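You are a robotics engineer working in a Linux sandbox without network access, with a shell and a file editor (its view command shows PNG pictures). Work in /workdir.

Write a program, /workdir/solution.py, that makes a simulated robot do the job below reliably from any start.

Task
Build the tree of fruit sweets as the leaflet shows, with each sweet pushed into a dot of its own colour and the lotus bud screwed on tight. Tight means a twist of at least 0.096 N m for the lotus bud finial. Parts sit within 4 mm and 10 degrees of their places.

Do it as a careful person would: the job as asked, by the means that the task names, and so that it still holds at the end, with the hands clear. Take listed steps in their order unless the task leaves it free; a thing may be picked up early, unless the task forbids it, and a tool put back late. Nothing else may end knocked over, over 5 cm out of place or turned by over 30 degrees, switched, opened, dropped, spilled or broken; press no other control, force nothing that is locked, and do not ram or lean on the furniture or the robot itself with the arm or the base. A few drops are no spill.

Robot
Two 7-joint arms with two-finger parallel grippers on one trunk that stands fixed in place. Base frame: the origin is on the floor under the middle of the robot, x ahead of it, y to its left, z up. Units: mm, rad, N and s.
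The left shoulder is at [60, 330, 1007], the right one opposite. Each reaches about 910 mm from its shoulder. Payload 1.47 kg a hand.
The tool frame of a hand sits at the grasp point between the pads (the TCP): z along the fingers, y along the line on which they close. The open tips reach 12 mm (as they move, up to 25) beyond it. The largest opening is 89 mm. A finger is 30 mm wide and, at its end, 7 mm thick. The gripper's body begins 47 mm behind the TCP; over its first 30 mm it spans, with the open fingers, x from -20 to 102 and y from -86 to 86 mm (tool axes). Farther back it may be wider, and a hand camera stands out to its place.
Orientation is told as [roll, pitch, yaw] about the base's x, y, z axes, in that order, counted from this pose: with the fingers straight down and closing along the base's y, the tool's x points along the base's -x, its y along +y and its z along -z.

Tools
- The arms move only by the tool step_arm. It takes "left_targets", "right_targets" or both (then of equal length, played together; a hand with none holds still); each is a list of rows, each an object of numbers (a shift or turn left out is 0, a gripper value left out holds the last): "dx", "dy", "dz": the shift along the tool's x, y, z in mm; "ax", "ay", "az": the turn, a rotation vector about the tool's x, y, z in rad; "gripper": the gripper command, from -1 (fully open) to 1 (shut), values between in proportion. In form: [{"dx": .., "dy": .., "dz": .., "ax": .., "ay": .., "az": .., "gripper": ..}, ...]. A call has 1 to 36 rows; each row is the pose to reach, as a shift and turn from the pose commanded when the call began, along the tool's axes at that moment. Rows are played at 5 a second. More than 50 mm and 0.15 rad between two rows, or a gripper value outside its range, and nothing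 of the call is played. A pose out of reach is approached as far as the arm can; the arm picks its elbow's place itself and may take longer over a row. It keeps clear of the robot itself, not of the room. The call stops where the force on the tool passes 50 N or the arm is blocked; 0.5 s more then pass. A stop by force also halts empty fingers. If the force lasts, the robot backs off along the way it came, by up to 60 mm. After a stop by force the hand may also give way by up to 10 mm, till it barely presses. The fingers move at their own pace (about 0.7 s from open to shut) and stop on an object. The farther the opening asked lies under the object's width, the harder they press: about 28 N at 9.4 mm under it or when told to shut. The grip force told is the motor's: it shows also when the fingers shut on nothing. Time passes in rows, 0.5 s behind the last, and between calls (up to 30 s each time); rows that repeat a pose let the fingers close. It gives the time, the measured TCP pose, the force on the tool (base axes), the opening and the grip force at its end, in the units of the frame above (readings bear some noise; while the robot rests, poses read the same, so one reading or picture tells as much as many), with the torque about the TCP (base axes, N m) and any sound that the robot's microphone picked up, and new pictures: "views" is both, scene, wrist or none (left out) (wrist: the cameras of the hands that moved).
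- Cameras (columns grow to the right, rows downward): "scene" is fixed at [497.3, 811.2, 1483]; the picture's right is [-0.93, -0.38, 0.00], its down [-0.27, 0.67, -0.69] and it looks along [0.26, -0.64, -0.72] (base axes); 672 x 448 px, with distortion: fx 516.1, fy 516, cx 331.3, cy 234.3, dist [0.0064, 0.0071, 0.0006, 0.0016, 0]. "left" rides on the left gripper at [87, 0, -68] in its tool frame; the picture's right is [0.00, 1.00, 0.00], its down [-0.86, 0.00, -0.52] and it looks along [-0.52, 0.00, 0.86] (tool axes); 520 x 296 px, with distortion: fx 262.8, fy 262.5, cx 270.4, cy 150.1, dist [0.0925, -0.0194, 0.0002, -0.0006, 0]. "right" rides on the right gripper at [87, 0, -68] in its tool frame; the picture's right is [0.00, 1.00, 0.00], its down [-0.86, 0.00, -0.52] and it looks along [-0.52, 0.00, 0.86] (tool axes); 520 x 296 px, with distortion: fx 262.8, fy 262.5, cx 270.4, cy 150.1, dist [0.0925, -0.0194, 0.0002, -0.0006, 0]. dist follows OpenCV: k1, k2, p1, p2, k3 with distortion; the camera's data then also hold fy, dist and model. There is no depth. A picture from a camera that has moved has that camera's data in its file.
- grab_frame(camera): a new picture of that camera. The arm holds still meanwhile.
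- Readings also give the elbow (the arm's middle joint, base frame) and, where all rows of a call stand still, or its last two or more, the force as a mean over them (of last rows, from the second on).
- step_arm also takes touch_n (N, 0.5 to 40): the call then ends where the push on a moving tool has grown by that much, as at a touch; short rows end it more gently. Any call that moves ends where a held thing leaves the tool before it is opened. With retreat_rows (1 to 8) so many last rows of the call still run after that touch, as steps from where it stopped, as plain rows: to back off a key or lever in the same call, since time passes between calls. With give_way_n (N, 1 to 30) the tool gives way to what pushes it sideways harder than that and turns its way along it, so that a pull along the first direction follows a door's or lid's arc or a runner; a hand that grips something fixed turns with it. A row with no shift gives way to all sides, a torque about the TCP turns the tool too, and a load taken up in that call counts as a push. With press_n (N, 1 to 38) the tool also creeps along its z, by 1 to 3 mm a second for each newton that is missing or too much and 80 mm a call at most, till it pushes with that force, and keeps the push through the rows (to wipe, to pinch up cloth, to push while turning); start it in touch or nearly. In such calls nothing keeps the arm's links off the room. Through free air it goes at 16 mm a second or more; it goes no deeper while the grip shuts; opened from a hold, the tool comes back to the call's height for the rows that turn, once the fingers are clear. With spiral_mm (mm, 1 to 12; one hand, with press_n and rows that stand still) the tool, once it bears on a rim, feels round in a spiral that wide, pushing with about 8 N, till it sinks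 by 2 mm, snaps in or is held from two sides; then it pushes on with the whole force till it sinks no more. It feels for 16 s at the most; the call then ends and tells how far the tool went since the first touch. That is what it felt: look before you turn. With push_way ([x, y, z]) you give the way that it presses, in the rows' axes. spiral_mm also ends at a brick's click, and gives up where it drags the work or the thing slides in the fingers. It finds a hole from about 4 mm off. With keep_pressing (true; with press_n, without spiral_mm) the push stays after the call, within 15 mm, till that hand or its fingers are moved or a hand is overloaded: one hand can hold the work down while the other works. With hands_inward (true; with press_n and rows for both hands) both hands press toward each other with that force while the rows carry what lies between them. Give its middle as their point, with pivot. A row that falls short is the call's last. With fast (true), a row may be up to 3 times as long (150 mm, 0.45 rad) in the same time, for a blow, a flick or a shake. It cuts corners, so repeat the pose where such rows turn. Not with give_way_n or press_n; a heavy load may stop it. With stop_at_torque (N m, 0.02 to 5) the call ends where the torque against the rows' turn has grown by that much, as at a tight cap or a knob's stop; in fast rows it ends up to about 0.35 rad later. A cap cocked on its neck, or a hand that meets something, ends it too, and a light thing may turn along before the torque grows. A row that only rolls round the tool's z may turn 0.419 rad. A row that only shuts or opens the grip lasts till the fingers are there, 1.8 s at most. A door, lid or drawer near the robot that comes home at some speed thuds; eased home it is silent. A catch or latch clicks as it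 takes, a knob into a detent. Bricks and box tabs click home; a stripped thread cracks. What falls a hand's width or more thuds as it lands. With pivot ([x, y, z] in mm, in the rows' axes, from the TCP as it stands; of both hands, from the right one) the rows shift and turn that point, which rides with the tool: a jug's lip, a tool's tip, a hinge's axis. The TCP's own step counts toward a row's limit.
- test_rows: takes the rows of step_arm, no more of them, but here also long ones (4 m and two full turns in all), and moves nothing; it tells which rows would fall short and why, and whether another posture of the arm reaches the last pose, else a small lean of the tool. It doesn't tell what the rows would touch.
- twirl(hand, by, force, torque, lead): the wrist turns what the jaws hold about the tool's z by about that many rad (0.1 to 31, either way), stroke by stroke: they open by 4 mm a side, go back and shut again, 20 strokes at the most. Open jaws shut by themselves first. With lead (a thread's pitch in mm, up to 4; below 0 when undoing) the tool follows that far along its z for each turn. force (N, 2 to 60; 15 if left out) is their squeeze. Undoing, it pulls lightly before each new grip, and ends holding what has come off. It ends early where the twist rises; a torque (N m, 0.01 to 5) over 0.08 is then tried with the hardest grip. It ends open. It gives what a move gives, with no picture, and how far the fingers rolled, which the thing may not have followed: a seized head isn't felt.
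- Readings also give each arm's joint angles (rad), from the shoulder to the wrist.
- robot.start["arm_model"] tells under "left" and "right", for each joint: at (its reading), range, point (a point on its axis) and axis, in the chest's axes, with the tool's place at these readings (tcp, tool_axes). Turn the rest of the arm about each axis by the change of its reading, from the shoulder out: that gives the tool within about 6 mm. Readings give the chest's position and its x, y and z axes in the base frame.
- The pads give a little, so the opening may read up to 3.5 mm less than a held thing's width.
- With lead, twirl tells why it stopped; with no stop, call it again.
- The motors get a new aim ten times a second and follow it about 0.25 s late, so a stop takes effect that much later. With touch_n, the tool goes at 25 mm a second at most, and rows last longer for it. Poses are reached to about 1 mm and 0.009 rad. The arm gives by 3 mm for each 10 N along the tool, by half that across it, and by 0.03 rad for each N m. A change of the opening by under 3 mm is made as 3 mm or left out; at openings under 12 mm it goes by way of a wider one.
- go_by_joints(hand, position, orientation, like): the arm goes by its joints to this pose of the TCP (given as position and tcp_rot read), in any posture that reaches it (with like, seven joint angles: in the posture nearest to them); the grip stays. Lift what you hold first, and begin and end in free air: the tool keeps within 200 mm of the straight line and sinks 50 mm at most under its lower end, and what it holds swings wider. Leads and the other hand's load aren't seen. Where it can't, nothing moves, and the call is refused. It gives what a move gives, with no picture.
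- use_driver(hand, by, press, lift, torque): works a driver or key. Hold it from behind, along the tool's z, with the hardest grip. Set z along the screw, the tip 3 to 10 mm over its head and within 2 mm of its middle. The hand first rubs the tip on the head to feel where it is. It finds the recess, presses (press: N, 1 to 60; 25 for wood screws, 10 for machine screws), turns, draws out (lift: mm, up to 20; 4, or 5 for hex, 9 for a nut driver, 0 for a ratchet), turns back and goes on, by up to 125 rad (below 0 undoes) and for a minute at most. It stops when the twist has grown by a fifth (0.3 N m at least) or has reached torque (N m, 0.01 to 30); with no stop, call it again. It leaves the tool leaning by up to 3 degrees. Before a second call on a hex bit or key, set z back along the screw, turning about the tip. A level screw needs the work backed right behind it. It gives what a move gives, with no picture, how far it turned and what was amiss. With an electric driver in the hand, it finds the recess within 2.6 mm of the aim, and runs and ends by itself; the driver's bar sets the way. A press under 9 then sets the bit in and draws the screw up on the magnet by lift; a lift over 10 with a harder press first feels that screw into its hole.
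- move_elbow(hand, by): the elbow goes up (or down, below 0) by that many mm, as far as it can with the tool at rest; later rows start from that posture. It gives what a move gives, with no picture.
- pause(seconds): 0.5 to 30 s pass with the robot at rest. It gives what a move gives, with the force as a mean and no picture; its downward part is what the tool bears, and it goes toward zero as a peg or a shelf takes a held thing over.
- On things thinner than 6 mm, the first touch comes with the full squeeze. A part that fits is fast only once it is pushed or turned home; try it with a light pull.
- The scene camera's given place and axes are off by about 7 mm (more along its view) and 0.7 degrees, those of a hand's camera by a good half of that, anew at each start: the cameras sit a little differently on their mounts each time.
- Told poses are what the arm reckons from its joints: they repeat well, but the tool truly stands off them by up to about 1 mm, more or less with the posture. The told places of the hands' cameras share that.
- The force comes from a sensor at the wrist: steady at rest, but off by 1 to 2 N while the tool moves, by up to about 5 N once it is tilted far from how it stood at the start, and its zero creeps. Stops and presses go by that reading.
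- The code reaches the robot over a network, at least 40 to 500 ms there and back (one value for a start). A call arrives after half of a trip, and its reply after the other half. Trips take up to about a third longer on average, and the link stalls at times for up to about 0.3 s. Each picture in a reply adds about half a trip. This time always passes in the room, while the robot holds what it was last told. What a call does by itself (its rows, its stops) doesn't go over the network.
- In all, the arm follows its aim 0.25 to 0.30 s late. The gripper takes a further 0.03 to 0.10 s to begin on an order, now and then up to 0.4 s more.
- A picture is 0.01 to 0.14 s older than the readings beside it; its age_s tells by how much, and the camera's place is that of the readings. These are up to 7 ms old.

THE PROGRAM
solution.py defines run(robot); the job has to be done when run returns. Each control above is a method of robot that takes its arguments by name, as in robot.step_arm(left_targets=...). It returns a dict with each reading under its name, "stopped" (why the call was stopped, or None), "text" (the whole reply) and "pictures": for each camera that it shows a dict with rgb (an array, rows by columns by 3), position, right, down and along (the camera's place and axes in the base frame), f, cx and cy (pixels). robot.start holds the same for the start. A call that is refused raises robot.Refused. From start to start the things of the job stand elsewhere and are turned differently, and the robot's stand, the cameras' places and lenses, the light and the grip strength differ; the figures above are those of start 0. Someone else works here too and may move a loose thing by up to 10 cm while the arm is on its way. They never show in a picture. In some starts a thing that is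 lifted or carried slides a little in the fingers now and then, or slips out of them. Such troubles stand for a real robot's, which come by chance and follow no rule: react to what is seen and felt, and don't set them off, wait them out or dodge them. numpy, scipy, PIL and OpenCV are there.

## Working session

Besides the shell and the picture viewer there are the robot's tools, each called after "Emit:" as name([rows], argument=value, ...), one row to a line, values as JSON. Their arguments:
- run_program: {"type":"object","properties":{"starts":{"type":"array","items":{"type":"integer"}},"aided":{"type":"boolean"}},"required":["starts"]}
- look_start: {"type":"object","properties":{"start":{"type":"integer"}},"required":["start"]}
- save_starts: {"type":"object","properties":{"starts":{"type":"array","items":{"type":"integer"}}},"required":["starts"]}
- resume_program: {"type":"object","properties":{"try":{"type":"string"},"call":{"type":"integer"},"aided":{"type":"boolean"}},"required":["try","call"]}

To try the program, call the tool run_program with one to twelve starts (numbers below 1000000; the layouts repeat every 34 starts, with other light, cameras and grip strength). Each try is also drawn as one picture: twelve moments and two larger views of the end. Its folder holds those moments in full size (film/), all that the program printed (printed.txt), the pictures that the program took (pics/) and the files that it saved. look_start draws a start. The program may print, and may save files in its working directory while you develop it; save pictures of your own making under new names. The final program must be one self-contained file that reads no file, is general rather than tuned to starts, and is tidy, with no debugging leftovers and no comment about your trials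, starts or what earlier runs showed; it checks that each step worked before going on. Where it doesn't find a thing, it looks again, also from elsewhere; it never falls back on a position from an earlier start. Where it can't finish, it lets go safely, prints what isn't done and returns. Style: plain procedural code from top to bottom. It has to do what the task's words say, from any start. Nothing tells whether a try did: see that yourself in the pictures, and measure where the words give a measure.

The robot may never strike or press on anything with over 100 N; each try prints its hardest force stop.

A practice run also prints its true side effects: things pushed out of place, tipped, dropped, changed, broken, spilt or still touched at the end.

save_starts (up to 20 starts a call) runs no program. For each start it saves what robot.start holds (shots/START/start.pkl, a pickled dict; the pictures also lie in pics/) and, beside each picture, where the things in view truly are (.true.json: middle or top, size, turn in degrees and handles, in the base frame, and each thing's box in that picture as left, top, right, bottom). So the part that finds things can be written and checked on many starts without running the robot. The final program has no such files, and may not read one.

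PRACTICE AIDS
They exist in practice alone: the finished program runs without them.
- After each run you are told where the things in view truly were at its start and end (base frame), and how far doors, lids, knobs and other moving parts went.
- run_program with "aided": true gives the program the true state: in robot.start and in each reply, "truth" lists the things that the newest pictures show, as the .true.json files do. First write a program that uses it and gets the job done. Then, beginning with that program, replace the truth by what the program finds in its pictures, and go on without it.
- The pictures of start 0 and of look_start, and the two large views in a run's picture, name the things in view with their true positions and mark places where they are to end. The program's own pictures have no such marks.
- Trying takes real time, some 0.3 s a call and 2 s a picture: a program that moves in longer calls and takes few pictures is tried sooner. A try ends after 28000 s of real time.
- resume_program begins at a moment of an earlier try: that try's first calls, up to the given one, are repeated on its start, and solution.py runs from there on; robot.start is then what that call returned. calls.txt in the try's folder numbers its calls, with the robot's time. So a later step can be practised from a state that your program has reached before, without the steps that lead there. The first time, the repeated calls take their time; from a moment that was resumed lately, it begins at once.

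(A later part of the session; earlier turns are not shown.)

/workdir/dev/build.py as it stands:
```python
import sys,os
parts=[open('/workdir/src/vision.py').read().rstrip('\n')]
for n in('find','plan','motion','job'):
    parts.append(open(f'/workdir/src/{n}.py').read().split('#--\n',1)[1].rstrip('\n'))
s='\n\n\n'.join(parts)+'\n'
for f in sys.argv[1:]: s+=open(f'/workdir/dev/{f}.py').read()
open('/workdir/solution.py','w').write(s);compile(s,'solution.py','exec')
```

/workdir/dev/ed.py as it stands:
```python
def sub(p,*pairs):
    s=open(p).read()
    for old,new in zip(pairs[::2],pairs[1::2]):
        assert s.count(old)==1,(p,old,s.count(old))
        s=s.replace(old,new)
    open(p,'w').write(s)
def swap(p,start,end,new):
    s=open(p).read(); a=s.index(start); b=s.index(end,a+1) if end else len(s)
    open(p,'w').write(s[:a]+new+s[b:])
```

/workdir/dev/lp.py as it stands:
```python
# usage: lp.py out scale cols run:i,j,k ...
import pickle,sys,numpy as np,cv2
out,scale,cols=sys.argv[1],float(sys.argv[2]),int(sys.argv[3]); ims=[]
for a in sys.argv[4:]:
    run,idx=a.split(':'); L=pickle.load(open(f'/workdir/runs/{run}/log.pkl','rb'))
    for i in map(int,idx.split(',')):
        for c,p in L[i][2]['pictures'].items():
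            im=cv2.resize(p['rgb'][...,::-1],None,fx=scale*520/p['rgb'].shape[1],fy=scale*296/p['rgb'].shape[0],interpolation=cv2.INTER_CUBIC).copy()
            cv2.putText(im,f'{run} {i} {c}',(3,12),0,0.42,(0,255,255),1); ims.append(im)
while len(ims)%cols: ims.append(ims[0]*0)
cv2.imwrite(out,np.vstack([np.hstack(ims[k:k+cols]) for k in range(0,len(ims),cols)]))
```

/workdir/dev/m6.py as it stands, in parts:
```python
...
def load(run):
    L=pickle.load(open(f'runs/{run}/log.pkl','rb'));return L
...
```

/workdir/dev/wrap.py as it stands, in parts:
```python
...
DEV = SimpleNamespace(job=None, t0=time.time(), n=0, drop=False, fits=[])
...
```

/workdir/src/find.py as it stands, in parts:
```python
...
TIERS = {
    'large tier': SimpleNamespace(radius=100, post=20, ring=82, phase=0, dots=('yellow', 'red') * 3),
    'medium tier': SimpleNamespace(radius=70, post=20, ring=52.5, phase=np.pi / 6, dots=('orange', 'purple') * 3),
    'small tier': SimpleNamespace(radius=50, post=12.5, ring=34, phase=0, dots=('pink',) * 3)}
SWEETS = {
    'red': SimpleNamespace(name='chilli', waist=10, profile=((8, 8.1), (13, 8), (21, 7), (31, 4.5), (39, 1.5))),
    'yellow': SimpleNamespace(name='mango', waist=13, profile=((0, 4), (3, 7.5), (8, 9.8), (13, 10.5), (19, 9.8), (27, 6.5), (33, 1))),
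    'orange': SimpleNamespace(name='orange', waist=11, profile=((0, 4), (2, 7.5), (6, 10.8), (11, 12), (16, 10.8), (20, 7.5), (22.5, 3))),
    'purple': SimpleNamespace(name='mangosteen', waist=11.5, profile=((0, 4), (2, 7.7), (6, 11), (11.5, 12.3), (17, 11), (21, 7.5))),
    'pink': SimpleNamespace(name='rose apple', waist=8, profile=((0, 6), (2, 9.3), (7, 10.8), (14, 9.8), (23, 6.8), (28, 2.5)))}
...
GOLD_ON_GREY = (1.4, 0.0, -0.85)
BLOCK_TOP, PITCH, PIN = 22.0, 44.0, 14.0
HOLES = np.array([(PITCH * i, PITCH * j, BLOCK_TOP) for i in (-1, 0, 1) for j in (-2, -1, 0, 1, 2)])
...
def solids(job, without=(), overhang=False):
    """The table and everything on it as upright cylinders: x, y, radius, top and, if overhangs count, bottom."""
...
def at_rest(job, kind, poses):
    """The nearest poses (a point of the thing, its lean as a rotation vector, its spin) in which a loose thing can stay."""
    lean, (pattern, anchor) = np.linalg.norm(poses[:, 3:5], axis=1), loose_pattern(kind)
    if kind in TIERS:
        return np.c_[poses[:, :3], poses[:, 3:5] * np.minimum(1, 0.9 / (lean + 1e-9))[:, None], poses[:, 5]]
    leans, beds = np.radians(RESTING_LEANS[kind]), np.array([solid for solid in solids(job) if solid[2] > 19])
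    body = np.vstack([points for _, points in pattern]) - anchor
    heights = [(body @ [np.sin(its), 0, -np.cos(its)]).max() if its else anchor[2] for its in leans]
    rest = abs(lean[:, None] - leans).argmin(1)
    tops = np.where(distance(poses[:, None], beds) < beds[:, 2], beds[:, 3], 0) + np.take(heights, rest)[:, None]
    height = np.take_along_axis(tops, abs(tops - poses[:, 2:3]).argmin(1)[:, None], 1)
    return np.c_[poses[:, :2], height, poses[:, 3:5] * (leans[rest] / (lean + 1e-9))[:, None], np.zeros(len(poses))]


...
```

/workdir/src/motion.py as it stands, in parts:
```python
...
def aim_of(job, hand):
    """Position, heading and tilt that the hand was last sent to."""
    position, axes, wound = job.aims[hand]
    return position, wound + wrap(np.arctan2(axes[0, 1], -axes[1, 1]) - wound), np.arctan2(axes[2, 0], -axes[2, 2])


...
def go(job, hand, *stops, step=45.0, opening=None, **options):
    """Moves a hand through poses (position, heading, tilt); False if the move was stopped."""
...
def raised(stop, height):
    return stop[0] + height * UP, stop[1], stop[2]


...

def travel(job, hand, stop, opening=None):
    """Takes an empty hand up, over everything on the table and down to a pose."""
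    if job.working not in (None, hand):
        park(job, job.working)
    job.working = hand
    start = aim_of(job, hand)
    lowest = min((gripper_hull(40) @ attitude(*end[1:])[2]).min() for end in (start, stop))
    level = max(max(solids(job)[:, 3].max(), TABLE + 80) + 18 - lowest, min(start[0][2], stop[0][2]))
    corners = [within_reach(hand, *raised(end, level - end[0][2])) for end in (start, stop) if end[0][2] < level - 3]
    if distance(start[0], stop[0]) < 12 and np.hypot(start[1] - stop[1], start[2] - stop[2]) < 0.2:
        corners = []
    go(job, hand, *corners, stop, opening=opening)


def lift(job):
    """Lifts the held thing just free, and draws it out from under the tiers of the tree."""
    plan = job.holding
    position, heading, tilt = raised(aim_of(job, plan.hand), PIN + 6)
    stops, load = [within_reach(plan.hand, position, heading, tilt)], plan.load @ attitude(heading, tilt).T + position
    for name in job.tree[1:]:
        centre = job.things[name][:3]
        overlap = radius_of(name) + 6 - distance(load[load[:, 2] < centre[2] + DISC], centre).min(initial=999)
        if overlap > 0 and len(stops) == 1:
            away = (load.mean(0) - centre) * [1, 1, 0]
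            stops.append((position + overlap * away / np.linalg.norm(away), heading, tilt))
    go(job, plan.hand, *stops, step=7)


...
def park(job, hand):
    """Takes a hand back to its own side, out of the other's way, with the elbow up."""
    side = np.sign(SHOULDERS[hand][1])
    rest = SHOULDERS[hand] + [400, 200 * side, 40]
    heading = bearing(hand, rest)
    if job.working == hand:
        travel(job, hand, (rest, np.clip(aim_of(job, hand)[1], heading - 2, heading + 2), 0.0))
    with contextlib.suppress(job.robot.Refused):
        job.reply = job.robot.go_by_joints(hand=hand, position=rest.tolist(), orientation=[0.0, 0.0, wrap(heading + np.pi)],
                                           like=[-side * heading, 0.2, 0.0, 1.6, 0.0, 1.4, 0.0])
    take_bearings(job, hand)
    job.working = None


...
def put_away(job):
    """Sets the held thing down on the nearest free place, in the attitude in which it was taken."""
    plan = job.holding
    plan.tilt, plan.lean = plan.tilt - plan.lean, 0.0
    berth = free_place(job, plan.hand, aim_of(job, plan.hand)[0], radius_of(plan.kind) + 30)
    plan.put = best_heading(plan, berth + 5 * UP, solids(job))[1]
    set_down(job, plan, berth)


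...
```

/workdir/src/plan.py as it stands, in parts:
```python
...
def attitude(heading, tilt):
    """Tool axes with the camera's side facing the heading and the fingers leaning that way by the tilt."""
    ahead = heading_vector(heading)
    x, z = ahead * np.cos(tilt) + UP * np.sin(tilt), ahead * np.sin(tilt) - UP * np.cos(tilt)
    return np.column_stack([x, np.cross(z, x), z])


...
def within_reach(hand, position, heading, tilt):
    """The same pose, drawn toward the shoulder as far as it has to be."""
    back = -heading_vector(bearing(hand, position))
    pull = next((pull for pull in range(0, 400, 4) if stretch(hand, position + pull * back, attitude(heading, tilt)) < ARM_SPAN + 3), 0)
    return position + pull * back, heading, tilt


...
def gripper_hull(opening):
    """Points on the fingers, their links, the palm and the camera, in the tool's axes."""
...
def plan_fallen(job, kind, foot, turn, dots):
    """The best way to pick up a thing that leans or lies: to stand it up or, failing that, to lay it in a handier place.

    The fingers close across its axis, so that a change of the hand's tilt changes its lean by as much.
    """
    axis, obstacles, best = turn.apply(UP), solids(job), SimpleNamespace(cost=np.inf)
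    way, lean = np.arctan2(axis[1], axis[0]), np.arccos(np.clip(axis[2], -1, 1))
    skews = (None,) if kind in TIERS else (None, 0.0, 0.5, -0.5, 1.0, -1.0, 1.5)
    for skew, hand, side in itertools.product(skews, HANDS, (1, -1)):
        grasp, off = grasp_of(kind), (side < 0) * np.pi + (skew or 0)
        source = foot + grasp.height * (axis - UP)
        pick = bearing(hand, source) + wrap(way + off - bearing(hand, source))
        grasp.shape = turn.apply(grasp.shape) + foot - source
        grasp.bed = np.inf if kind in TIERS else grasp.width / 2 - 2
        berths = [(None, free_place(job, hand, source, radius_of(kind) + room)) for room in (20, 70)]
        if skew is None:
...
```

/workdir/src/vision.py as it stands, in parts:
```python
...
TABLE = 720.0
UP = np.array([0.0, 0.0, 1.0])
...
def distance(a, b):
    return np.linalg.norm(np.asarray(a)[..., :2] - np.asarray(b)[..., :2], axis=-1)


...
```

```bash
cd /workdir && sed -n 381,564p runs/016_start100/dev.txt | grep -v "^> " | cut -c1-175 | sed 's/stopped in row.*/STOP/' | head -170
```

```text
  #248 491.5 l 10 [677.3 289.8 920.9] [ -0.1  25.6 176.5] F [0.3, 0.5, 0.2] T -0.01 w 89.0 0.1  
  #249 look left
  #250 493.9 l 8 [624.6 280.7 894. ] [  0.1  25.6 175. ] F [0.1, 0.4, 0.4] T 0.0 w 89.0 0.1  
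  #251 look left
  #252 498.4 l 19 [657.4 288.1 845.1] [   0.     5.6 -110.6] F [-0.2, 0.3, 0.3] T 0.02 w 89.0 0.1  
  #253 look left
  #254 503.8 l 23 [656.6 268.7 949.2] [ -0.3   5.8 107.9] F [-0.4, 0.2, 0.1] T 0.01 w 89.0 0.0  
  #255 505.4 l 5 [655.6 267.  877.6] [  0.1   5.8 100.5] F [-0.3, 0.4, 0.3] T 0.01 w 89.0 0.1  
  #256 look left
  = fit purple 0.68 near [654. 278. 731.] foot [646.9 276.1 741. ] way 122 lean 180 cpu 1.7
  #257 510.4 l 13 [ 591.1  148.8 1032.7] [  0.3  25.8 161.1] F [0.2, 0.3, 0.4] T 0.0 w 89.0 0.0  
  #258 look left
  = True [611.2 141.4 832. ] 21.3
  located medium tier [611.2 141.4 832.    0.4]
  = plan cost 8.8 cpu 0.5 left pick -58 tilt 34 put -127 tilt -23 bite 3.8 hold [-2.5  0.  21.1] open 37 to None [712.  408.  720.8]
  #259 514.1 l 12 [641.1 284.5 808.3] [  0.   34.3 122.6] F [-0.4, 0.2, 0.2] T 0.02 w 37.1 0.0  
  #260 515.4 l 3 [642.3 284.7 787.1] [  0.   34.3 122.6] F [-0.2, 0.2, 0.1] T 0.01 w 37.1 0.0  
  #261 517.8 l 9 [642.1 284.1 749.2] [  0.   34.4 122.5] F [-0.4, -0.6, 1.3] T 0.01 w 37.1 0.2 touch 
  #262 519.0 l 1 [642.5 284.6 749.9] [ -0.1  34.4 122.5] F [-0.5, 0.0, 3.7] T 0.01 w 24.3 27.8  
  #263 520.4 l 4 [642.  284.5 768.4] [  0.   34.4 122.5] F [-0.3, -0.1, 0.0] T 0.02 w 24.3 27.9  
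  #264 525.6 l 23 [705.6 400.1 810.7] [ -0.3 -23.1  52.7] F [0.3, 0.7, 0.3] T 0.01 w 24.3 27.6  
  #265 530.9 l 23 [706.1 400.3 750.3] [  0.1 -23.3  52.5] F [0.3, 0.9, 0.4] T 0.01 w 24.3 27.7 touch STOP
  #266 531.9 l 1 [705.1 400.  750.4] [  0.1 -23.3  52.5] F [0.3, 0.8, 0.4] T 0.01 w 37.1 0.0  
  #267 533.3 l 4 [706.1 400.  810.6] [  0.1 -23.3  52.5] F [0.2, 0.7, 0.3] T 0.0 w 37.1 0.1  
  #268 538.6 l 23 [687.9 398.3 951. ] [  0.3  20.7 173.2] F [0.2, 0.2, 0.3] T 0.01 w 89.0 0.2  
  #269 540.2 l 5 [685.5 398.4 920.6] [   0.2   25.8 -174. ] F [0.0, 0.6, 0.2] T -0.01 w 89.0 0.1  
  #270 look left [mangosteen sweet [709.0, 407.0, 738.0] yaw -177.0 tilt 133 foot 712.0]
  #271 541.5 l 3 [690.3 406.3 841.7] [   0.2   25.7 -173.1] F [0.0, 0.4, 0.5] T 0.01 w 89.0 0.0  
  #272 look left [mangosteen sweet [709.0, 407.0, 738.0] yaw -177.0 tilt 133 foot 712.0]
  #273 546.4 l 20 [721.8 420.6 844.8] [ -0.2   5.9 -98.6] F [-0.1, 0.5, 0.5] T 0.01 w 89.0 0.1  
  #274 look left [mangosteen sweet [709.0, 407.0, 738.0] yaw -177.0 tilt 133 foot 712.0]
  #275 552.0 l 23 [724.2 402.4 948.1] [ -0.2   5.9 126.7] F [-0.3, 0.0, 0.4] T 0.01 w 89.0 0.0  
  #276 554.1 l 7 [723.7 400.4 844.8] [  0.1   5.8 112.6] F [-0.2, 0.2, 0.2] T 0.01 w 89.0 0.0  
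  #277 look left [mangosteen sweet [709.0, 407.0, 738.0] yaw -177.0 tilt 133 foot 712.0]
  = fit purple 0.68 near [720. 410. 731.] foot [706.8 405.4 739.8] way 42 lean 134 cpu 1.5
  #278 559.1 l 13 [ 591.7  147.2 1033.1] [ -0.1  26.  161.1] F [0.2, 0.1, 0.5] T 0.01 w 89.0 0.0  
  #279 look left [mangosteen sweet [709.0, 407.0, 738.0] yaw -177.0 tilt 133 foot 712.0]
  = True [611.  141.2 832. ] 21.3 err [1.  1.2] 0.3 foot 832.0
  located medium tier [611.  141.2 832.    0.4]
  = plan cost 6.2 cpu 0.2 left pick 42 tilt 6 put 7 tilt 60 bite 8.4 hold [-8.   0.  16.5] open 37 to None [712.  408.  720.8]
  #280 563.1 l 15 [717.4 415.4 808.8] [  -0.1    5.6 -138.2] F [-0.2, 0.4, 0.4] T 0.01 w 37.1 0.1  
  #281 564.4 l 3 [717.7 415.1 787.1] [  -0.1    5.6 -138.2] F [0.0, 0.2, 0.5] T 0.01 w 37.1 0.0  
  #282 566.7 l 9 [717.4 415.2 749. ] [  -0.1    5.6 -138.2] F [-0.2, 0.4, 0.5] T 0.01 w 37.1 0.0 touch 
  #283 567.9 l 1 [717.4 415.2 749.1] [   0.     5.6 -138.2] F [-0.1, 0.3, 0.6] T 0.02 w 25.3 27.6  
  #284 569.3 l 4 [717.8 415.4 769.4] [   0.     5.6 -138.2] F [0.0, 0.4, 0.4] T 0.01 w 25.3 27.7  
  #285 573.8 l 19 [701.1 406.2 806.6] [   0.    59.3 -173.1] F [0.7, 0.5, 0.2] T -0.04 w 25.3 27.9  
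  #286 578.9 l 23 [702.2 406.8 747.3] [  -0.1   60.  -173.2] F [0.5, 0.7, 1.0] T -0.06 w 25.3 27.9 touch STOP
  #287 579.9 l 1 [702.2 406.8 747.4] [   0.1   59.5 -173. ] F [0.8, 0.7, 0.2] T -0.06 w 36.5 0.0  
  #288 581.3 l 4 [701.8 407.2 806.9] [   0.2   59.5 -172.9] F [0.6, 0.7, 0.2] T -0.06 w 36.5 0.0  
  #289 584.5 l 13 [682.1 404.2 921.4] [  -0.2   25.6 -173.2] F [0.1, 0.7, 0.7] T -0.01 w 89.0 0.2  
  #290 look left [mangosteen sweet [706.0, 408.0, 733.0] yaw 100.0 tilt 90 foot 716.0]
  #291 586.0 l 3 [691.4 406.3 841. ] [   0.2   25.8 -173.1] F [0.0, 0.6, 0.5] T -0.01 w 89.0 0.0  
  #292 look left [mangosteen sweet [706.0, 408.0, 733.0] yaw 100.0 tilt 90 foot 716.0]
  #293 588.3 l 20 [694.7 409.  950.1] [   0.1   22.4 -159.5] F [0.0, 0.5, 0.3] T 0.0 w 89.0 0.0   left hand out of reach, approached as far as the arm can: row 7 (row 7: joint
  #294 look left [mangosteen sweet [706.0, 408.0, 733.0] yaw 100.0 tilt 90 foot 716.0]
  #295 589.2 l 18 [694.1 408.2 950.4] [   0.1   21.8 -163.1] F [0.1, 0.5, 0.6] T 0.0 w 89.0 0.0   left hand out of reach, approached as far as the arm can: row 1 (row 1: joint
  #296 look left [mangosteen sweet [706.0, 408.0, 733.0] yaw 100.0 tilt 90 foot 716.0]
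  = fit purple 0.52 near [720. 410. 731.] foot [713.4 410.5 741. ] way -135 lean 180 cpu 1.6
  #297 593.4 l 8 [ 591.8  147.3 1032.2] [ -0.2  25.5 161. ] F [0.2, 0.1, 0.1] T 0.02 w 89.0 0.0  
  #298 look left [mangosteen sweet [706.0, 408.0, 733.0] yaw 100.0 tilt 90 foot 716.0]
  = True [610.7 141.5 832. ] 21.3 err [0.7 1.5] 0.3 foot 832.0
  located medium tier [610.7 141.5 832.    0.4]
  = plan cost 7.6 cpu 0.4 left pick 45 tilt 46 put -127 tilt -11 bite 6.0 hold [-6.5  0.  18.9] open 37 to None [712.  408.  720.8]
  #299 596.5 l 16 [687.8 361.5 963.9] [  -0.1   42.5 -145.6] F [0.7, 0.5, 0.6] T 0.02 w 37.1 0.0   left hand out of reach, approached as far as the arm can: row 9 (row 9: join
  #300 597.3 l 11 [688.6 362.7 953.3] [  -0.1   42.5 -145.1] F [0.9, 0.7, -0.1] T 0.03 w 37.1 0.0   left hand out of reach, approached as far as the arm can: row 1 (row 1: joi
  #301 598.1 l 1 [688.6 362.4 953.5] [  -0.1   42.5 -145.1] F [0.5, 0.7, 0.3] T 0.0 w 37.1 0.2  
  #302 598.9 l 4 [688.9 361.6 962.8] [   0.    42.6 -145.6] F [0.6, 0.7, 0.4] T 0.0 w 37.1 0.0   left hand out of reach, approached as far as the arm can: row 1 (row 1: joint 
  #303 601.1 l 8 [668.3 359.7 921.6] [  -0.2   25.9 -177.2] F [0.1, 0.4, 0.5] T 0.0 w 89.0 0.0  
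  #304 look left [mangosteen sweet [706.0, 408.0, 733.0] yaw 100.0 tilt 90 foot 716.0]
  #305 603.5 l 8 [684.7 400.4 841. ] [   0.2   25.7 -173.5] F [0.1, 0.4, 0.6] T 0.0 w 89.0 0.0  
  #306 look left [mangosteen sweet [706.0, 408.0, 733.0] yaw 100.0 tilt 90 foot 716.0]
  #307 605.6 l 20 [690.  403.2 951. ] [   0.    21.8 -158.1] F [0.1, 0.7, 0.6] T 0.0 w 89.0 0.0   left hand out of reach, approached as far as the arm can: row 7 (row 7: joint
  #308 look left [mangosteen sweet [706.0, 408.0, 733.0] yaw 100.0 tilt 90 foot 716.0]
  #309 606.8 l 18 [689.8 402.5 950.9] [   0.    20.7 -165.1] F [0.0, 0.4, 0.7] T 0.01 w 89.0 0.1   left hand out of reach, approached as far as the arm can: row 2 (row 2: the 
  #310 look left [mangosteen sweet [706.0, 408.0, 733.0] yaw 100.0 tilt 90 foot 716.0]
  = fit purple 0.57 near [714. 404. 731.] foot [702.9 408.8 732.1] way 10 lean 90 cpu 1.7
  #311 610.9 l 8 [ 592.3  147.3 1031.6] [ -0.3  25.8 161.1] F [0.1, 0.5, 0.3] T -0.01 w 89.0 0.2  
  #312 look left [mangosteen sweet [706.0, 408.0, 733.0] yaw 100.0 tilt 90 foot 716.0]
  = True [610.5 141.4 832. ] 21.4 err [0.5 1.4] 0.4 foot 832.0
  located medium tier [610.5 141.4 832.    0.4]
  = plan cost 0.1 cpu 0.3 left pick 10 tilt -6 put -23 tilt 84 bite 8.5 hold [-3.5  0.  16.4] open 35.6 to ('medium tier', 1) [591.3 190.3 847. ]
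  #313 613.0 l 13 [638.9 251.  999.4] [  0.1  13.4 172.9] F [-0.1, 0.4, 0.2] T 0.01 w 35.8 0.0   left hand out of reach, approached as far as the arm can: row 3 (row 3: joint 
  #314 614.1 l 15 [639.6 257.8 991.8] [  0.3  12.9 173.4] F [-0.1, 0.2, 0.4] T 0.01 w 35.8 0.0   left hand out of reach, approached as far as the arm can: row 1 (row 1: joint 
  #315 614.9 l 1 [639.5 257.8 992. ] [  0.3  12.9 173.4] F [0.1, 0.2, 0.5] T 0.01 w 35.8 0.1  
  #316 615.7 l 4 [638.2 258.1 997.2] [  0.3  13.  173.4] F [0.0, 0.5, 0.3] T 0.0 w 35.8 0.0   left hand out of reach, approached as far as the arm can: row 1 (row 1: joint 6 a
  #317 617.6 l 5 [617.9 260.5 921.3] [ -0.4  25.6 172.8] F [0.0, 0.4, 0.6] T 0.0 w 88.3 0.1  
  #318 look left [mangosteen sweet [706.0, 408.0, 733.0] yaw 100.0 tilt 90 foot 716.0]
  = True [611.6 140.9 832. ] 21.3 err [1.6 0.9] 0.3 foot 832.0
  #319 620.5 l 11 [679.5 401.4 842.5] [  -0.2   25.8 -173.5] F [0.0, 0.5, 0.5] T 0.0 w 88.3 0.0  
  #320 look left [mangosteen sweet [706.0, 408.0, 733.0] yaw 100.0 tilt 90 foot 716.0]
  #321 622.9 l 20 [684.8 403.4 950.8] [   0.    21.3 -156.2] F [0.0, 0.3, 0.4] T 0.01 w 88.3 0.0   left hand out of reach, approached as far as the arm can: row 7 (row 7: join
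  #322 look left [mangosteen sweet [706.0, 408.0, 733.0] yaw 100.0 tilt 90 foot 716.0]
  #323 624.1 l 18 [686.2 402.5 950.3] [   0.    20.1 -164.9] F [0.2, 0.3, 0.5] T 0.02 w 88.3 0.0   left hand out of reach, approached as far as the arm can: row 2 (row 2: the 
  #324 look left [mangosteen sweet [706.0, 408.0, 733.0] yaw 100.0 tilt 90 foot 716.0]
  = fit purple 0.50 near [708. 404. 731.] foot [712.9 410.8 741. ] way 132 lean 180 cpu 1.6
  #325 628.1 l 8 [ 591.   147.9 1034.7] [  0.2  25.6 161. ] F [-0.1, 0.4, 0.3] T -0.01 w 88.3 0.0  
  #326 look left [mangosteen sweet [706.0, 408.0, 733.0] yaw 100.0 tilt 90 foot 716.0]
  = True [611. 142. 832.] 21.4 err [1. 2.] 0.4 foot 832.0
  located medium tier [611.  142.  832.    0.4]
  = plan cost 6.5 cpu 0.3 left pick 132 tilt -0 put 7 tilt 57 bite 8.2 hold [-8.   0.  16.7] open 37 to None [712.  408.  720.8]
  #327 630.6 l 23 [ 616.9  212.7 1013.8] [   0.1   19.8 -164.1] F [0.0, 0.6, 0.7] T -0.01 w 36.5 0.0   left hand out of reach, approached as far as the arm can: row 6 (row 6: 
  #328 631.4 l 18 [ 616.6  214.1 1011.2] [   0.1   19.9 -163.4] F [0.3, 0.6, 0.7] T 0.0 w 36.5 0.0   left hand out of reach, approached as far as the arm can: row 1 (row 1: jo
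  #329 632.2 l 1 [ 616.6  214.5 1011.3] [   0.1   19.9 -163.4] F [0.1, 0.5, 0.6] T 0.0 w 36.5 0.1  
  #330 633.2 l 4 [ 615.2  215.5 1020.9] [   0.4   20.1 -163.4] F [0.0, 0.3, 0.5] T 0.01 w 36.5 0.2   left hand out of reach, approached as far as the arm can: row 1 (row 1: jo
  #331 635.3 l 7 [595.5 219.7 947.3] [  0.   25.7 168.3] F [0.1, 0.2, 0.4] T 0.01 w 89.0 0.1  
  #332 look left [mangosteen sweet [706.0, 408.0, 733.0] yaw 100.0 tilt 90 foot 716.0]
  = True [611.1 141.3 832. ] 21.2 err [1.1 1.3] 0.2 foot 832.0
  #333 638.5 l 12 [679.3 401.  841.7] [   0.2   25.8 -173.6] F [0.3, 0.4, 0.5] T 0.0 w 89.0 0.1  
  #334 look left [mangosteen sweet [706.0, 408.0, 733.0] yaw 100.0 tilt 90 foot 716.0]
  #335 640.8 l 20 [685.6 403.4 951.1] [   0.2   21.5 -156.6] F [0.1, 0.5, 0.6] T 0.0 w 89.0 0.0   left hand out of reach, approached as far as the arm can: row 7 (row 7: joint
  #336 look left [mangosteen sweet [706.0, 408.0, 733.0] yaw 100.0 tilt 90 foot 716.0]
  #337 641.9 l 18 [686.5 401.8 950.8] [  -0.2   20.1 -164.2] F [0.3, -0.1, 0.5] T 0.02 w 89.0 0.1   left hand out of reach, approached as far as the arm can: row 2 (row 2: the
  #338 look left [mangosteen sweet [706.0, 408.0, 733.0] yaw 100.0 tilt 90 foot 716.0]
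  = fit purple 0.51 near [708. 404. 731.] foot [713.5 410.5 741. ] way 134 lean 180 cpu 1.4
  #339 645.7 l 8 [ 592.   148.9 1032.9] [ -0.2  25.8 161. ] F [0.0, 0.6, 0.5] T -0.01 w 89.0 0.1  
  #340 look left [mangosteen sweet [706.0, 408.0, 733.0] yaw 100.0 tilt 90 foot 716.0]
  = True [610.8 141.5 832. ] 21.3 err [0.8 1.5] 0.3 foot 832.0
  located medium tier [610.8 141.5 832.    0.4]
  = plan cost 6.6 cpu 0.2 left pick 134 tilt -0 put 7 tilt 57 bite 8.2 hold [-8.   0.  16.7] open 37 to None [712.  408.  720.8]
  #341 647.7 l 23 [ 617.1  209.6 1014.5] [   0.    20.1 -164.4] F [0.0, 0.4, 0.6] T 0.01 w 37.1 0.0   left hand out of reach, approached as far as the arm can: row 5 (row 5: j
  #342 648.5 l 18 [ 616.6  211.8 1011.7] [   0.1   20.1 -163.6] F [0.2, 0.5, 0.6] T 0.0 w 36.8 0.0   left hand out of reach, approached as far as the arm can: row 1 (row 1: jo
  #343 649.3 l 1 [ 616.6  211.9 1011.7] [   0.1   20.1 -163.6] F [0.3, 0.4, 0.5] T 0.01 w 36.8 0.0  
  #344 650.1 l 4 [ 614.7  213.5 1020.9] [   0.1   20.1 -163.7] F [0.0, 0.5, 0.7] T 0.0 w 36.8 0.1   left hand out of reach, approached as far as the arm can: row 1 (row 1: joi
  #345 652.1 l 7 [595.5 217.5 947.7] [  0.3  26.1 168.2] F [0.2, 0.3, 0.6] T 0.0 w 89.0 0.1  
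  #346 look left [mangosteen sweet [706.0, 408.0, 733.0] yaw 100.0 tilt 90 foot 716.0]
  = True [611.1 141.4 832. ] 21.2 err [1.1 1.4] 0.2 foot 832.0
  #347 655.4 l 12 [680.9 400.5 842.7] [   0.    25.9 -173.9] F [0.3, 0.5, 0.4] T -0.01 w 89.0 0.0  
  #348 look left [mangosteen sweet [706.0, 408.0, 733.0] yaw 100.0 tilt 90 foot 716.0]
  #349 657.6 l 20 [686.2 403.9 951.2] [  -0.1   21.4 -156.6] F [0.1, 0.7, 0.7] T -0.02 w 89.0 0.2   left hand out of reach, approached as far as the arm can: row 7 (row 7: joi
  #350 look left [mangosteen sweet [706.0, 408.0, 733.0] yaw 100.0 tilt 90 foot 716.0]
  #351 658.7 l 18 [687.5 402.8 951.2] [  -0.1   20.2 -164.6] F [0.1, 0.7, 0.5] T -0.01 w 89.0 0.1   left hand out of reach, approached as far as the arm can: row 2 (row 2: the
  #352 look left [mangosteen sweet [706.0, 408.0, 733.0] yaw 100.0 tilt 90 foot 716.0]
  = fit purple 0.52 near [708. 404. 731.] foot [713.5 410.5 741. ] way 134 lean 180 cpu 1.5
  #353 662.7 l 8 [ 590.4  147.8 1033.6] [ -0.1  25.9 161. ] F [-0.1, 0.3, 0.5] T 0.01 w 89.0 0.0  
  #354 look left [mangosteen sweet [706.0, 408.0, 733.0] yaw 100.0 tilt 90 foot 716.0]
  = True [610.6 141.7 832. ] 21.4 err [0.6 1.7] 0.4 foot 832.0
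  located medium tier [610.6 141.7 832.    0.4]
  = plan cost 6.6 cpu 0.3 left pick 134 tilt -0 put 7 tilt 57 bite 8.2 hold [-8.   0.  16.7] open 37 to None [712.  408.  720.8]
  #355 664.7 l 23 [ 617.   209.8 1014.9] [   0.3   20.  -164.2] F [-0.3, 0.4, 0.8] T 0.0 w 36.8 0.0   left hand out of reach, approached as far as the arm can: row 5 (row 5: j
  #356 665.5 l 18 [ 616.6  211.  1012.7] [   0.3   19.9 -163.8] F [0.3, 0.5, 0.5] T 0.01 w 36.8 0.0   left hand out of reach, approached as far as the arm can: row 1 (row 1: j
  #357 666.3 l 1 [ 616.6  211.  1012.7] [   0.3   19.9 -163.8] F [0.3, 0.4, 0.5] T 0.01 w 36.8 0.1  
  #358 667.2 l 4 [ 614.6  212.3 1021.5] [   0.3   20.4 -163.8] F [0.2, 0.7, 0.5] T 0.0 w 36.8 0.1   left hand out of reach, approached as far as the arm can: row 1 (row 1: joi
Not done: the fallen mangosteen cannot be stood up. Missing from the tree: small tier, the tightened bud and 6 sweets.
```

```bash
cd /workdir && cat > /tmp/j.py <<'EOF'
import pickle,sys,numpy as np
np.set_printoptions(suppress=True,precision=2,linewidth=200)
L=pickle.load(open(f'runs/{sys.argv[1]}/log.pkl','rb')); h=sys.argv[2]
print([j['range'] for j in L[0][2]['arm_model'][h]['joints']] if 'joints' in L[0][2]['arm_model'][h] else L[0][2]['arm_model'][h])
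for i in range(int(sys.argv[3]),int(sys.argv[4])):
    if L[i][0]!='grab_frame': print(i,np.array(L[i][2][h+'_joint angles']),L[i][2][h+'_elbow'],[l[:260] for l in L[i][2]['text'].split('\n') if 'out of reach' in l])
EOF
python /tmp/j.py 016_start100 left 259 316; grep -c "out of reach" runs/01[256]*/dev.txt | grep -v ":0"
```

```text
{'at': [0.6737, -0.32009, -0.26669, 2.18253, -0.08901, 1.26903, -2.69601], 'range': [[-3.05433, 3.05433], [-2.02458, 2.05949], [-3.05433, 3.05433], [-0.05236, 3.15905], [-3.05433, 3.05433], [-1.65806, 3.10669], [-3.05433, 3.05433]], 'point': [[60.0, 330.0, 0.0], [60.0, 330.0, 0.0], [-12.0, 387.5, 278.1], [34.2, 368.3, 294.1], [352.9, 223.5, 266.2], [352.9, 223.5, 266.2], [421.6, 190.9, 169.2]], 'axis': [[0.0, 0.0, -1.0], [0.6238, 0.7816, 0.0], [0.2459, -0.1963, -0.9492], [0.4062, 0.91, -0.0829], [-0.8617, 0.4117, 0.2966], [0.4316, 0.9021, 0.0019], [-0.0014, -0.0014, 1.0]], 'slides': [False, False, False, False, False, False, False], 'tcp': [421.8, 191.1, 19.4], 'tool_axes': [[-1.0, 0.0007, -0.0014], [0.0007, 1.0, 0.0014], [0.0014, 0.0014, -1.0]]}
259 [-0.81  0.66  0.83  2.06  0.23  0.35 -1.37] [229.9, 453.9, 1216.8] []
260 [-0.79  0.71  0.8   2.05  0.21  0.31 -1.38] [241.0, 458.1, 1206.1] []
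261 [-0.75  0.8   0.76  2.04  0.19  0.24 -1.41] [258.0, 465.1, 1183.1] []
262 [-0.75  0.8   0.76  2.04  0.19  0.24 -1.41] [258.2, 466.1, 1182.8] []
263 [-0.77  0.76  0.78  2.05  0.2   0.27 -1.39] [249.1, 463.1, 1195.0] []
264 [-0.35  0.68  0.37  1.67 -0.85  0.72 -1.68] [275.0, 387.8, 1204.0] []
265 [-0.3   0.79  0.3   1.64 -0.94  0.64 -1.59] [297.9, 387.0, 1177.0] []
266 [-0.3   0.79  0.3   1.65 -0.94  0.64 -1.59] [296.9, 387.0, 1177.0] []
267 [-0.34  0.68  0.36  1.67 -0.85  0.73 -1.68] [276.0, 384.9, 1203.9] []
268 [-0.36  0.33  0.26  1.79  0.02  0.68 -0.26] [199.0, 369.1, 1267.0] []
269 [-0.27  0.32  0.17  1.95 -0.1   0.43  0.06] [198.0, 359.2, 1268.9] []
271 [-0.27  0.48  0.15  1.97 -0.2   0.26  0.14] [235.8, 371.1, 1243.0] []
273 [-0.06  0.79 -0.07  1.25 -0.06  1.08  1.34] [305.0, 347.9, 1175.0] []
275 [-0.38  0.73  0.41  1.12 -0.19  1.28 -0.96] [281.9, 396.2, 1193.9] []
276 [-0.41  0.83  0.42  1.25 -0.23  1.09 -1.19] [296.9, 408.8, 1169.2] []
278 [-0.28 -0.04  0.6   2.05  0.03  0.67 -0.02] [100.1, 310.1, 1300.9] []
280 [-0.3   0.79  0.26  1.4  -0.31  0.91  0.79] [297.2, 390.0, 1177.1] []
281 [-0.32  0.83  0.28  1.4  -0.34  0.88  0.81] [302.0, 394.0, 1168.2] []
282 [-0.3   0.89  0.26  1.4  -0.36  0.81  0.82] [312.1, 395.0, 1151.0] []
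283 [-0.3   0.89  0.26  1.41 -0.36  0.81  0.82] [312.1, 395.0, 1151.0] []
284 [-0.31  0.86  0.27  1.41 -0.34  0.84  0.81] [306.9, 394.0, 1160.1] []
285 [ 0.68  1.24 -1.13  2.07 -0.42 -0.98  1.25] [311.0, 186.9, 1079.9] []
286 [ 0.65  1.4  -1.04  2.   -0.25 -1.01  1.21] [320.9, 188.9, 1031.1] []
287 [ 0.65  1.39 -1.04  2.   -0.27 -1.01  1.22] [321.0, 190.0, 1033.0] []
288 [ 0.68  1.24 -1.12  2.07 -0.42 -0.98  1.24] [311.1, 187.8, 1080.0] []
289 [ 0.4   1.03 -1.25  1.19 -1.94 -1.14  2.52] [318.0, 274.1, 1143.9] []
291 [ 0.39  1.1  -1.16  1.28 -1.85 -1.    2.42] [329.1, 272.0, 1120.1] []
293 [ 0.16  1.28 -1.7   0.57 -1.59 -1.49  3.06] [343.0, 338.1, 1097.8] ['left hand out of reach, approached as far as the arm can: row 7 (row 7: joint 7 at its end (1 is at the shoulder); short by 5.0 mm and 0.122 rad)']
295 [ 0.08  1.27 -1.67  0.45 -1.58 -1.51  3.06] [341.9, 359.1, 1098.9] ['left hand out of reach, approached as far as the arm can: row 1 (row 1: joint 7 at its end (1 is at the shoulder); short by 3.0 mm and 0.052 rad)']
297 [ 1.04  0.98 -1.64  1.34 -1.86 -1.42  2.44] [227.0, 149.1, 1175.0] []
299 [ 0.78  1.43 -1.92  1.42 -1.61 -1.2   3.06] [298.9, 161.9, 1067.2] ['left hand out of reach, approached as far as the arm can: row 9 (row 9: joint 7 at its end (1 is at the shoulder); short by 20.0 mm and 0.087 rad)']
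300 [ 0.77  1.5  -1.97  1.44 -1.54 -1.24  3.06] [303.1, 163.0, 1050.0] ['left hand out of reach, approached as far as the arm can: row 1 (row 1: joint 7 at its end (1 is at the shoulder); short by 8.0 mm and 0.017 rad)']
301 [ 0.77  1.49 -1.97  1.44 -1.54 -1.24  3.06] [303.1, 163.0, 1050.0] []
302 [ 0.75  1.49 -2.    1.42 -1.52 -1.26  3.06] [305.1, 166.1, 1050.9] ['left hand out of reach, approached as far as the arm can: row 1 (row 1: joint 7 at its end (1 is at the shoulder); short by 11.0 mm and 0.0 rad)']
303 [ 0.59  1.23 -1.61  1.36 -1.59 -1.34  2.38] [317.9, 219.1, 1106.0] []
305 [ 0.49  1.34 -1.51  1.35 -1.5  -1.24  2.35] [337.1, 242.2, 1071.1] []
307 [ 0.2   1.29 -1.75  0.63 -1.56 -1.52  3.06] [343.9, 326.0, 1096.0] ['left hand out of reach, approached as far as the arm can: row 7 (row 7: joint 7 at its end (1 is at the shoulder); short by 3.0 mm and 0.087 rad)']
309 [ 0.11  1.28 -1.71  0.49 -1.54 -1.54  3.  ] [343.0, 350.9, 1098.0] ['left hand out of reach, approached as far as the arm can: row 2 (row 2: the arm is stretched; short by 4.0 mm and 0.122 rad)']
311 [ 1.05  0.97 -1.64  1.35 -1.87 -1.4   2.44] [225.1, 149.0, 1175.9] []
313 [ 0.33  1.13 -1.42  0.47 -1.84 -1.67  2.87] [331.0, 290.9, 1123.9] ['left hand out of reach, approached as far as the arm can: row 3 (row 3: joint 6 at its end (1 is at the shoulder); short by 11.0 mm and 0.035 rad)']
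314 [ 0.37  1.11 -1.34  0.57 -1.93 -1.62  2.83] [327.9, 282.0, 1125.9] ['left hand out of reach, approached as far as the arm can: row 1 (row 1: joint 6 at its end (1 is at the shoulder); short by 10.0 mm and 0.017 rad)']
315 [ 0.37  1.11 -1.34  0.57 -1.93 -1.62  2.83] [328.0, 281.9, 1127.1] []
runs/015_start3/dev.txt:2
runs/015_start4/dev.txt:1
runs/016_start100/dev.txt:25
runs/016_start109/dev.txt:1
```

```bash
cd /workdir && cat > /tmp/j2.py <<'EOF'
import pickle,sys,numpy as np,glob
for f in sorted(glob.glob('runs/01[56]*/log.pkl')):
    L=pickle.load(open(f,'rb')); out=[]
    for h in('left','right'):
        q=np.array([r[2][h+'_joint angles'] for r in L]); neg=np.where(q[:,5]<0.0)[0]
        out.append(f"{h[0]} min6 {q[:,5].min():.2f} n {len(neg)} {neg[:1]}..{neg[-1:]} max5 {abs(q[:,4]).max():.2f} max3 {abs(q[:,2]).max():.2f}")
    print(f.split('/')[1],*out,sep=' | ')
EOF
python /tmp/j2.py
```

```text
Traceback (most recent call last):
  File "/tmp/j2.py", line 5, in <module>
    q=np.array([r[2][h+'_joint angles'] for r in L]); neg=np.where(q[:,5]<0.0)[0]
                ~~~~^^^^^^^^^^^^^^^^^^^
KeyError: 'left_joint angles'
```

```bash
cd /workdir && sed -i "s/for r in L\]); neg/for r in L if r[0]!='grab_frame']); neg/" /tmp/j2.py && python /tmp/j2.py
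```

```text
015_start0 | l min6 0.10 n 0 []..[] max5 0.71 max3 2.59 | r min6 0.26 n 0 []..[] max5 0.43 max3 0.84
015_start1 | l min6 0.54 n 0 []..[] max5 0.30 max3 0.34 | r min6 1.32 n 0 []..[] max5 0.36 max3 0.87
015_start10 | l min6 0.31 n 0 []..[] max5 0.38 max3 0.90 | r min6 -0.01 n 2 [142]..[143] max5 0.63 max3 0.84
015_start14 | l min6 0.27 n 0 []..[] max5 0.68 max3 1.58 | r min6 0.27 n 0 []..[] max5 0.55 max3 0.79
015_start18 | l min6 0.11 n 0 []..[] max5 2.66 max3 1.91 | r min6 -0.17 n 2 [251]..[330] max5 0.78 max3 1.62
015_start2 | l min6 -1.62 n 9 [92]..[100] max5 2.73 max3 2.01 | r min6 -1.49 n 10 [252]..[261] max5 3.04 max3 1.04
015_start22 | l min6 0.33 n 0 []..[] max5 0.29 max3 0.33 | r min6 1.20 n 0 []..[] max5 0.30 max3 1.19
015_start3 | l min6 -1.63 n 9 [119]..[127] max5 3.06 max3 1.77 | r min6 -1.51 n 7 [236]..[242] max5 2.83 max3 1.92
015_start4 | l min6 0.33 n 0 []..[] max5 0.43 max3 0.89 | r min6 0.12 n 0 []..[] max5 0.45 max3 0.90
015_start5 | l min6 0.34 n 0 []..[] max5 0.24 max3 0.35 | r min6 1.32 n 0 []..[] max5 0.58 max3 1.50
015_start7 | l min6 0.32 n 0 []..[] max5 0.62 max3 1.31 | r min6 0.20 n 0 []..[] max5 0.46 max3 0.90
015_start9 | l min6 0.28 n 0 []..[] max5 0.27 max3 0.48 | r min6 1.32 n 0 []..[] max5 0.30 max3 0.89
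016_start100 | l min6 -1.67 n 55 [167]..[272] max5 2.39 max3 2.00 | r min6 0.42 n 0 []..[] max5 0.42 max3 0.89
016_start101 | l min6 -1.39 n 6 [170]..[175] max5 0.64 max3 2.14 | r min6 0.34 n 0 []..[] max5 0.42 max3 0.77
016_start102 | l min6 0.53 n 0 []..[] max5 0.59 max3 0.73 | r min6 0.43 n 0 []..[] max5 0.42 max3 0.87
016_start103 | l min6 0.46 n 0 []..[] max5 0.62 max3 0.79 | r min6 0.25 n 0 []..[] max5 0.49 max3 1.23
016_start104 | l min6 0.41 n 0 []..[] max5 0.42 max3 0.60 | r min6 0.23 n 0 []..[] max5 0.61 max3 0.87
016_start105 | l min6 0.48 n 0 []..[] max5 0.56 max3 0.74 | r min6 0.05 n 0 []..[] max5 0.64 max3 1.48
016_start106 | l min6 -1.66 n 5 [195]..[199] max5 2.94 max3 1.77 | r min6 0.19 n 0 []..[] max5 0.49 max3 1.22
016_start107 | l min6 0.33 n 0 []..[] max5 0.41 max3 0.60 | r min6 0.65 n 0 []..[] max5 0.42 max3 0.83
016_start108 | l min6 0.47 n 0 []..[] max5 0.50 max3 0.76 | r min6 0.65 n 0 []..[] max5 0.39 max3 0.57
016_start109 | l min6 0.32 n 0 []..[] max5 0.62 max3 0.91 | r min6 0.36 n 0 []..[] max5 0.58 max3 1.51
016_start110 | l min6 0.47 n 0 []..[] max5 0.47 max3 0.61 | r min6 0.05 n 0 []..[] max5 0.52 max3 1.10
016_start111 | l min6 0.22 n 0 []..[] max5 0.65 max3 0.90 | r min6 0.23 n 0 []..[] max5 2.27 max3 1.17
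```

```bash
cd /workdir && cat > /tmp/e.py <<'EOF'
import sys; sys.path.insert(0,'dev')
from ed import *
swap('src/motion.py','def travel(job, hand, stop, opening=None):','def lift(job):','''def fly(job, hand, stop, opening=None):
    """Takes an empty hand up, over everything on the table and down to a pose; False if it does not get there."""
    start = aim_of(job, hand)
    lowest = min((gripper_hull(40) @ attitude(*end[1:])[2]).min() for end in (start, stop))
    level = max(max(solids(job)[:, 3].max(), TABLE + 80) + 18 - lowest, min(start[0][2], stop[0][2]))
    corners = [within_reach(hand, *raised(end, level - end[0][2])) for end in (start, stop) if end[0][2] < level - 3]
    if distance(start[0], stop[0]) < 12 and np.hypot(start[1] - stop[1], start[2] - stop[2]) < 0.2:
        corners = []
    return go(job, hand, *corners, stop, opening=opening)


def travel(job, hand, stop, opening):
    """Takes an empty hand to a pose once the other is out of the way; an arm whose wrist has flipped or falls short starts afresh."""
    *_, roll, bend, _ = job.reply[hand + '_joint angles']
    afresh = job.working != hand or abs(roll) > 1.6 or bend < -0.3
    for attempt in range(2):
        if job.working and (afresh or attempt):
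            park(job, job.working)
        job.working = hand
        if fly(job, hand, stop, opening):
            return


''')
sub('src/motion.py','        travel(job, hand, (rest, np.clip','        fly(job, hand, (rest, np.clip')
sub('src/find.py',"heights = [(body @ [np.sin(its), 0, -np.cos(its)]).max() if its else anchor[2] for its in leans]",
"heights = [(body @ [np.sin(its), 0, -np.cos(its)]).max() + CALYX * (its > 3) if its else anchor[2] for its in leans]",
"BLOCK_TOP, PITCH, PIN = 22.0, 44.0, 14.0","BLOCK_TOP, PITCH, PIN, CALYX = 22.0, 44.0, 14.0, 3.3")
EOF
python /tmp/e.py; python dev/ds2.py | tail -22; python dev/ev2.py 56 $(seq 106 125)
```

```text
112 start100 338 purple [708. 404. 731.] ([706.0, 408.0, 733.0], 100.0, 90, [716.0, 749.0])
113 start100 352 purple [708. 404. 731.] ([706.0, 408.0, 733.0], 100.0, 90, [716.0, 749.0])
114 start101 210 purple [726. 260. 731.] ([716.0, 261.0, 733.0], -100.0, 90, [716.0, 749.0])
115 start104 210 purple [726. 248. 731.] None
116 start106 214 orange [522. 308. 731.] ([513.0, 307.0, 732.0], 142.0, 90, [720.0, 744.0])
117 start106 239 orange [678. 254. 731.] ([667.0, 258.0, 732.0], 87.0, 90, [717.0, 746.0])
118 start107 206 purple [720. 296. 731.] ([712.0, 295.0, 739.0], -37.0, 0, [720.0, 759.0])
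119 start107 220 purple [726. 266. 731.] ([712.0, 295.0, 739.0], -37.0, 0, [720.0, 759.0])
120 start109 391 bud [720. 266. 731.] None
121 start109 398 bud [690. 266. 731.] None
122 start109 408 bud [714. 236. 731.] None
123 start109 423 bud [726. 266. 731.] None
124 start109 430 bud [702. 248. 731.] None
125 start109 440 bud [720. 224. 731.] None
126 start109 447 bud [690. 212. 731.] None
127 start109 456 bud [708. 290. 731.] None
128 start109 463 bud [720. 320. 731.] None
129 start109 479 bud [726. 266. 731.] None
130 start109 486 bud [702. 248. 731.] None
131 start109 496 bud [720. 224. 731.] None
132 start109 503 bud [696. 194. 731.] None
133 start111 272 orange [ 702. -226.  731.] ([699.0, -233.0, 729.0], -109.0, 62, [707.0, 751.0])
56 purple 0.57 lean 180 true 180 err [-0.7  0.4 -0.2]  1.5s
106 purple 0.58 lean 62 true 62 err [-1.5 -0.  -0.9]  1.5s
107 purple 0.71 lean 180 None [646.9 276.4 738.8] 1.2s
108 purple 0.68 lean 134 true 133 err [ 0.8  1.  -2. ]  1.7s
109 purple 0.49 lean 0 true 90 err [ 7.4  2.5 -7.5]  1.4s
110 purple 0.57 lean 90 true 90 err [ 2.3  1.8 -0.9]  1.6s
111 purple 0.49 lean 134 true 90 err [3.1 2.1 3. ]  1.4s
112 purple 0.50 lean 134 true 90 err [3.3 1.7 3. ]  1.6s
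113 purple 0.54 lean 90 true 90 err [ 1.8  1.8 -0.9]  1.6s
114 purple 0.66 lean 90 true 90 err [ 0.8  0.6 -0.9]  1.4s
115 purple 0.72 lean 180 None [727.1 241.9 738.8] 1.6s
116 orange 0.59 lean 62 true 90 err [-1.4  1.4 -3.5]  1.8s
117 orange 0.64 lean 90 true 90 err [-0.6 -0.  -0.6]  1.5s
118 purple 0.34 lean 134 true 0 err [ 1.   3.7 -3. ]  1.5s
119 purple 0.32 lean 134 true 0 err [ 0.5 -0.3 -3. ]  1.6s
120 bud 0.30 lean 0 None [715.6 270.6 744. ] 1.3s
121 bud 0.31 lean 0 None [716.  270.2 744. ] 1.3s
122 bud 0.52 lean 86 None [706.3 282.8 734.4] 1.2s
123 bud 0.31 lean 0 None [704.9 264.4 744. ] 1.5s
124 bud 0.34 lean 0 None [717.1 262.1 744. ] 1.6s
125 bud 0.38 lean 0 None [719.6 273.2 744. ] 1.7s
```

```bash
cd /workdir && cat > /tmp/e.py <<'EOF'
import sys; sys.path.insert(0,'dev')
from ed import *
sub('src/motion.py','''    """Sets the held thing down on the nearest free place, in the attitude in which it was taken."""
    plan = job.holding
    plan.tilt, plan.lean = plan.tilt - plan.lean, 0.0
''','''    """Sets the held thing down on the nearest free place as it was taken; an upright sweet is tipped off its pin."""
    plan = job.holding
    plan.tilt += 0.5 if plan.kind in SWEETS and not plan.lean else -plan.lean
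    plan.lean = 0.0
''')
EOF
python /tmp/e.py; rm -f /tmp/fit3.pkl; python dev/ev3.py 56 107 115; python - <<'EOF'
import pickle,numpy as np
D=pickle.load(open('/tmp/ds2.pkl','rb'))
for i in (56,115): print({k:v.round() for k,v in D[i]['st']['things'].items()})
EOF
python dev/lp.py /tmp/a.png 1 2 016_start104:203,205,207,210
```

```text
56 purple [622.  29. 733.] way 42 lean 180 tree 141 at -82 block 16 cost inf 1.5s False
107 purple [647. 276. 733.] way -141 lean 180 tree 140 at 75 block 282 cost inf 1.3s False
115 purple [727. 242. 733.] way 46 lean 180 tree 155 at 42 block 235 cost 6.4 0.3s left pick 46/-0 put -49/57 bite 8.2 open 37 aside [0. 0.] to [744. 296. 721.]
{'pedestal': array([602., 169., 720.,   0.]), 'small tier': array([590., 333., 720.,   0.]), 'block': array([ 628., -104.,  720.,    6.]), 'bud': array([594., 437., 720.,   0.]), 'large tier': array([601., 169., 772.,   0.]), 'medium tier': array([603., 170., 832.,   0.])}
{'pedestal': array([612., 138., 720.,   0.]), 'small tier': array([589., 332., 720.,   0.]), 'block': array([ 630., -104.,  720.,    6.]), 'bud': array([606., 443., 720.,   0.]), 'large tier': array([612., 138., 772.,   0.]), 'medium tier': array([613., 139., 832.,   0.])}
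```

```bash
cd /workdir && cat > /tmp/e.py <<'EOF'
import sys; sys.path.insert(0,'dev')
from ed import *
sub('src/plan.py',"skews = (None,) if kind in TIERS else (None, 0.0, 0.5, -0.5, 1.0, -1.0, 1.5)",
"skews = [None] if kind in TIERS else [None, *sorted(np.arange(-6, 7) / 4, key=abs)]")
EOF
python /tmp/e.py; python dev/ev3.py 56 107 115
cat > dev/d1.py <<'EOF'

DROPS = {'large tier': 0.35, 'medium tier': 0.35, 'small tier': 0.35, 'bud': 0.6, 'pedestal': 0, 'sweet': 0.05, 'share': 1.0}
SLIDES = {'large tier': (0.3, 13), 'medium tier': (0.3, 13), 'small tier': (0.3, 13), 'bud': (0.5, 9), 'red': (0.15, 9), 'yellow': (0.15, 7), 'pink': (0.15, 7)}
_take = take
def take(job, plan, foot):
    chance, size = SLIDES.get(plan.kind, (0, 0))
    if DEV.rng is not None and not hasattr(plan, 'source') and DEV.rng.random() < chance:
        slide = size * DEV.rng.uniform(0.5, 1); print('SLIDE', plan.kind, round(slide, 1))
        foot = foot[:3] + slide * UP
    return _take(job, plan, foot)
EOF
python dev/build.py wrap inject d1
```

```text
56 purple [622.  29. 733.] way 42 lean 180 tree 141 at -82 block 16 cost inf 2.8s False
107 purple [647. 276. 733.] way -141 lean 180 tree 140 at 75 block 282 cost 13.9 3.0s left pick -33/29 put 58/-29 bite 3.5 open 36 aside [0. 0.] to [680. 280. 721.]
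115 purple [727. 242. 733.] way 46 lean 180 tree 155 at 42 block 235 cost 6.4 0.7s left pick 46/-0 put -49/57 bite 8.2 open 37 aside [0. 0.] to [744. 296. 721.]
```

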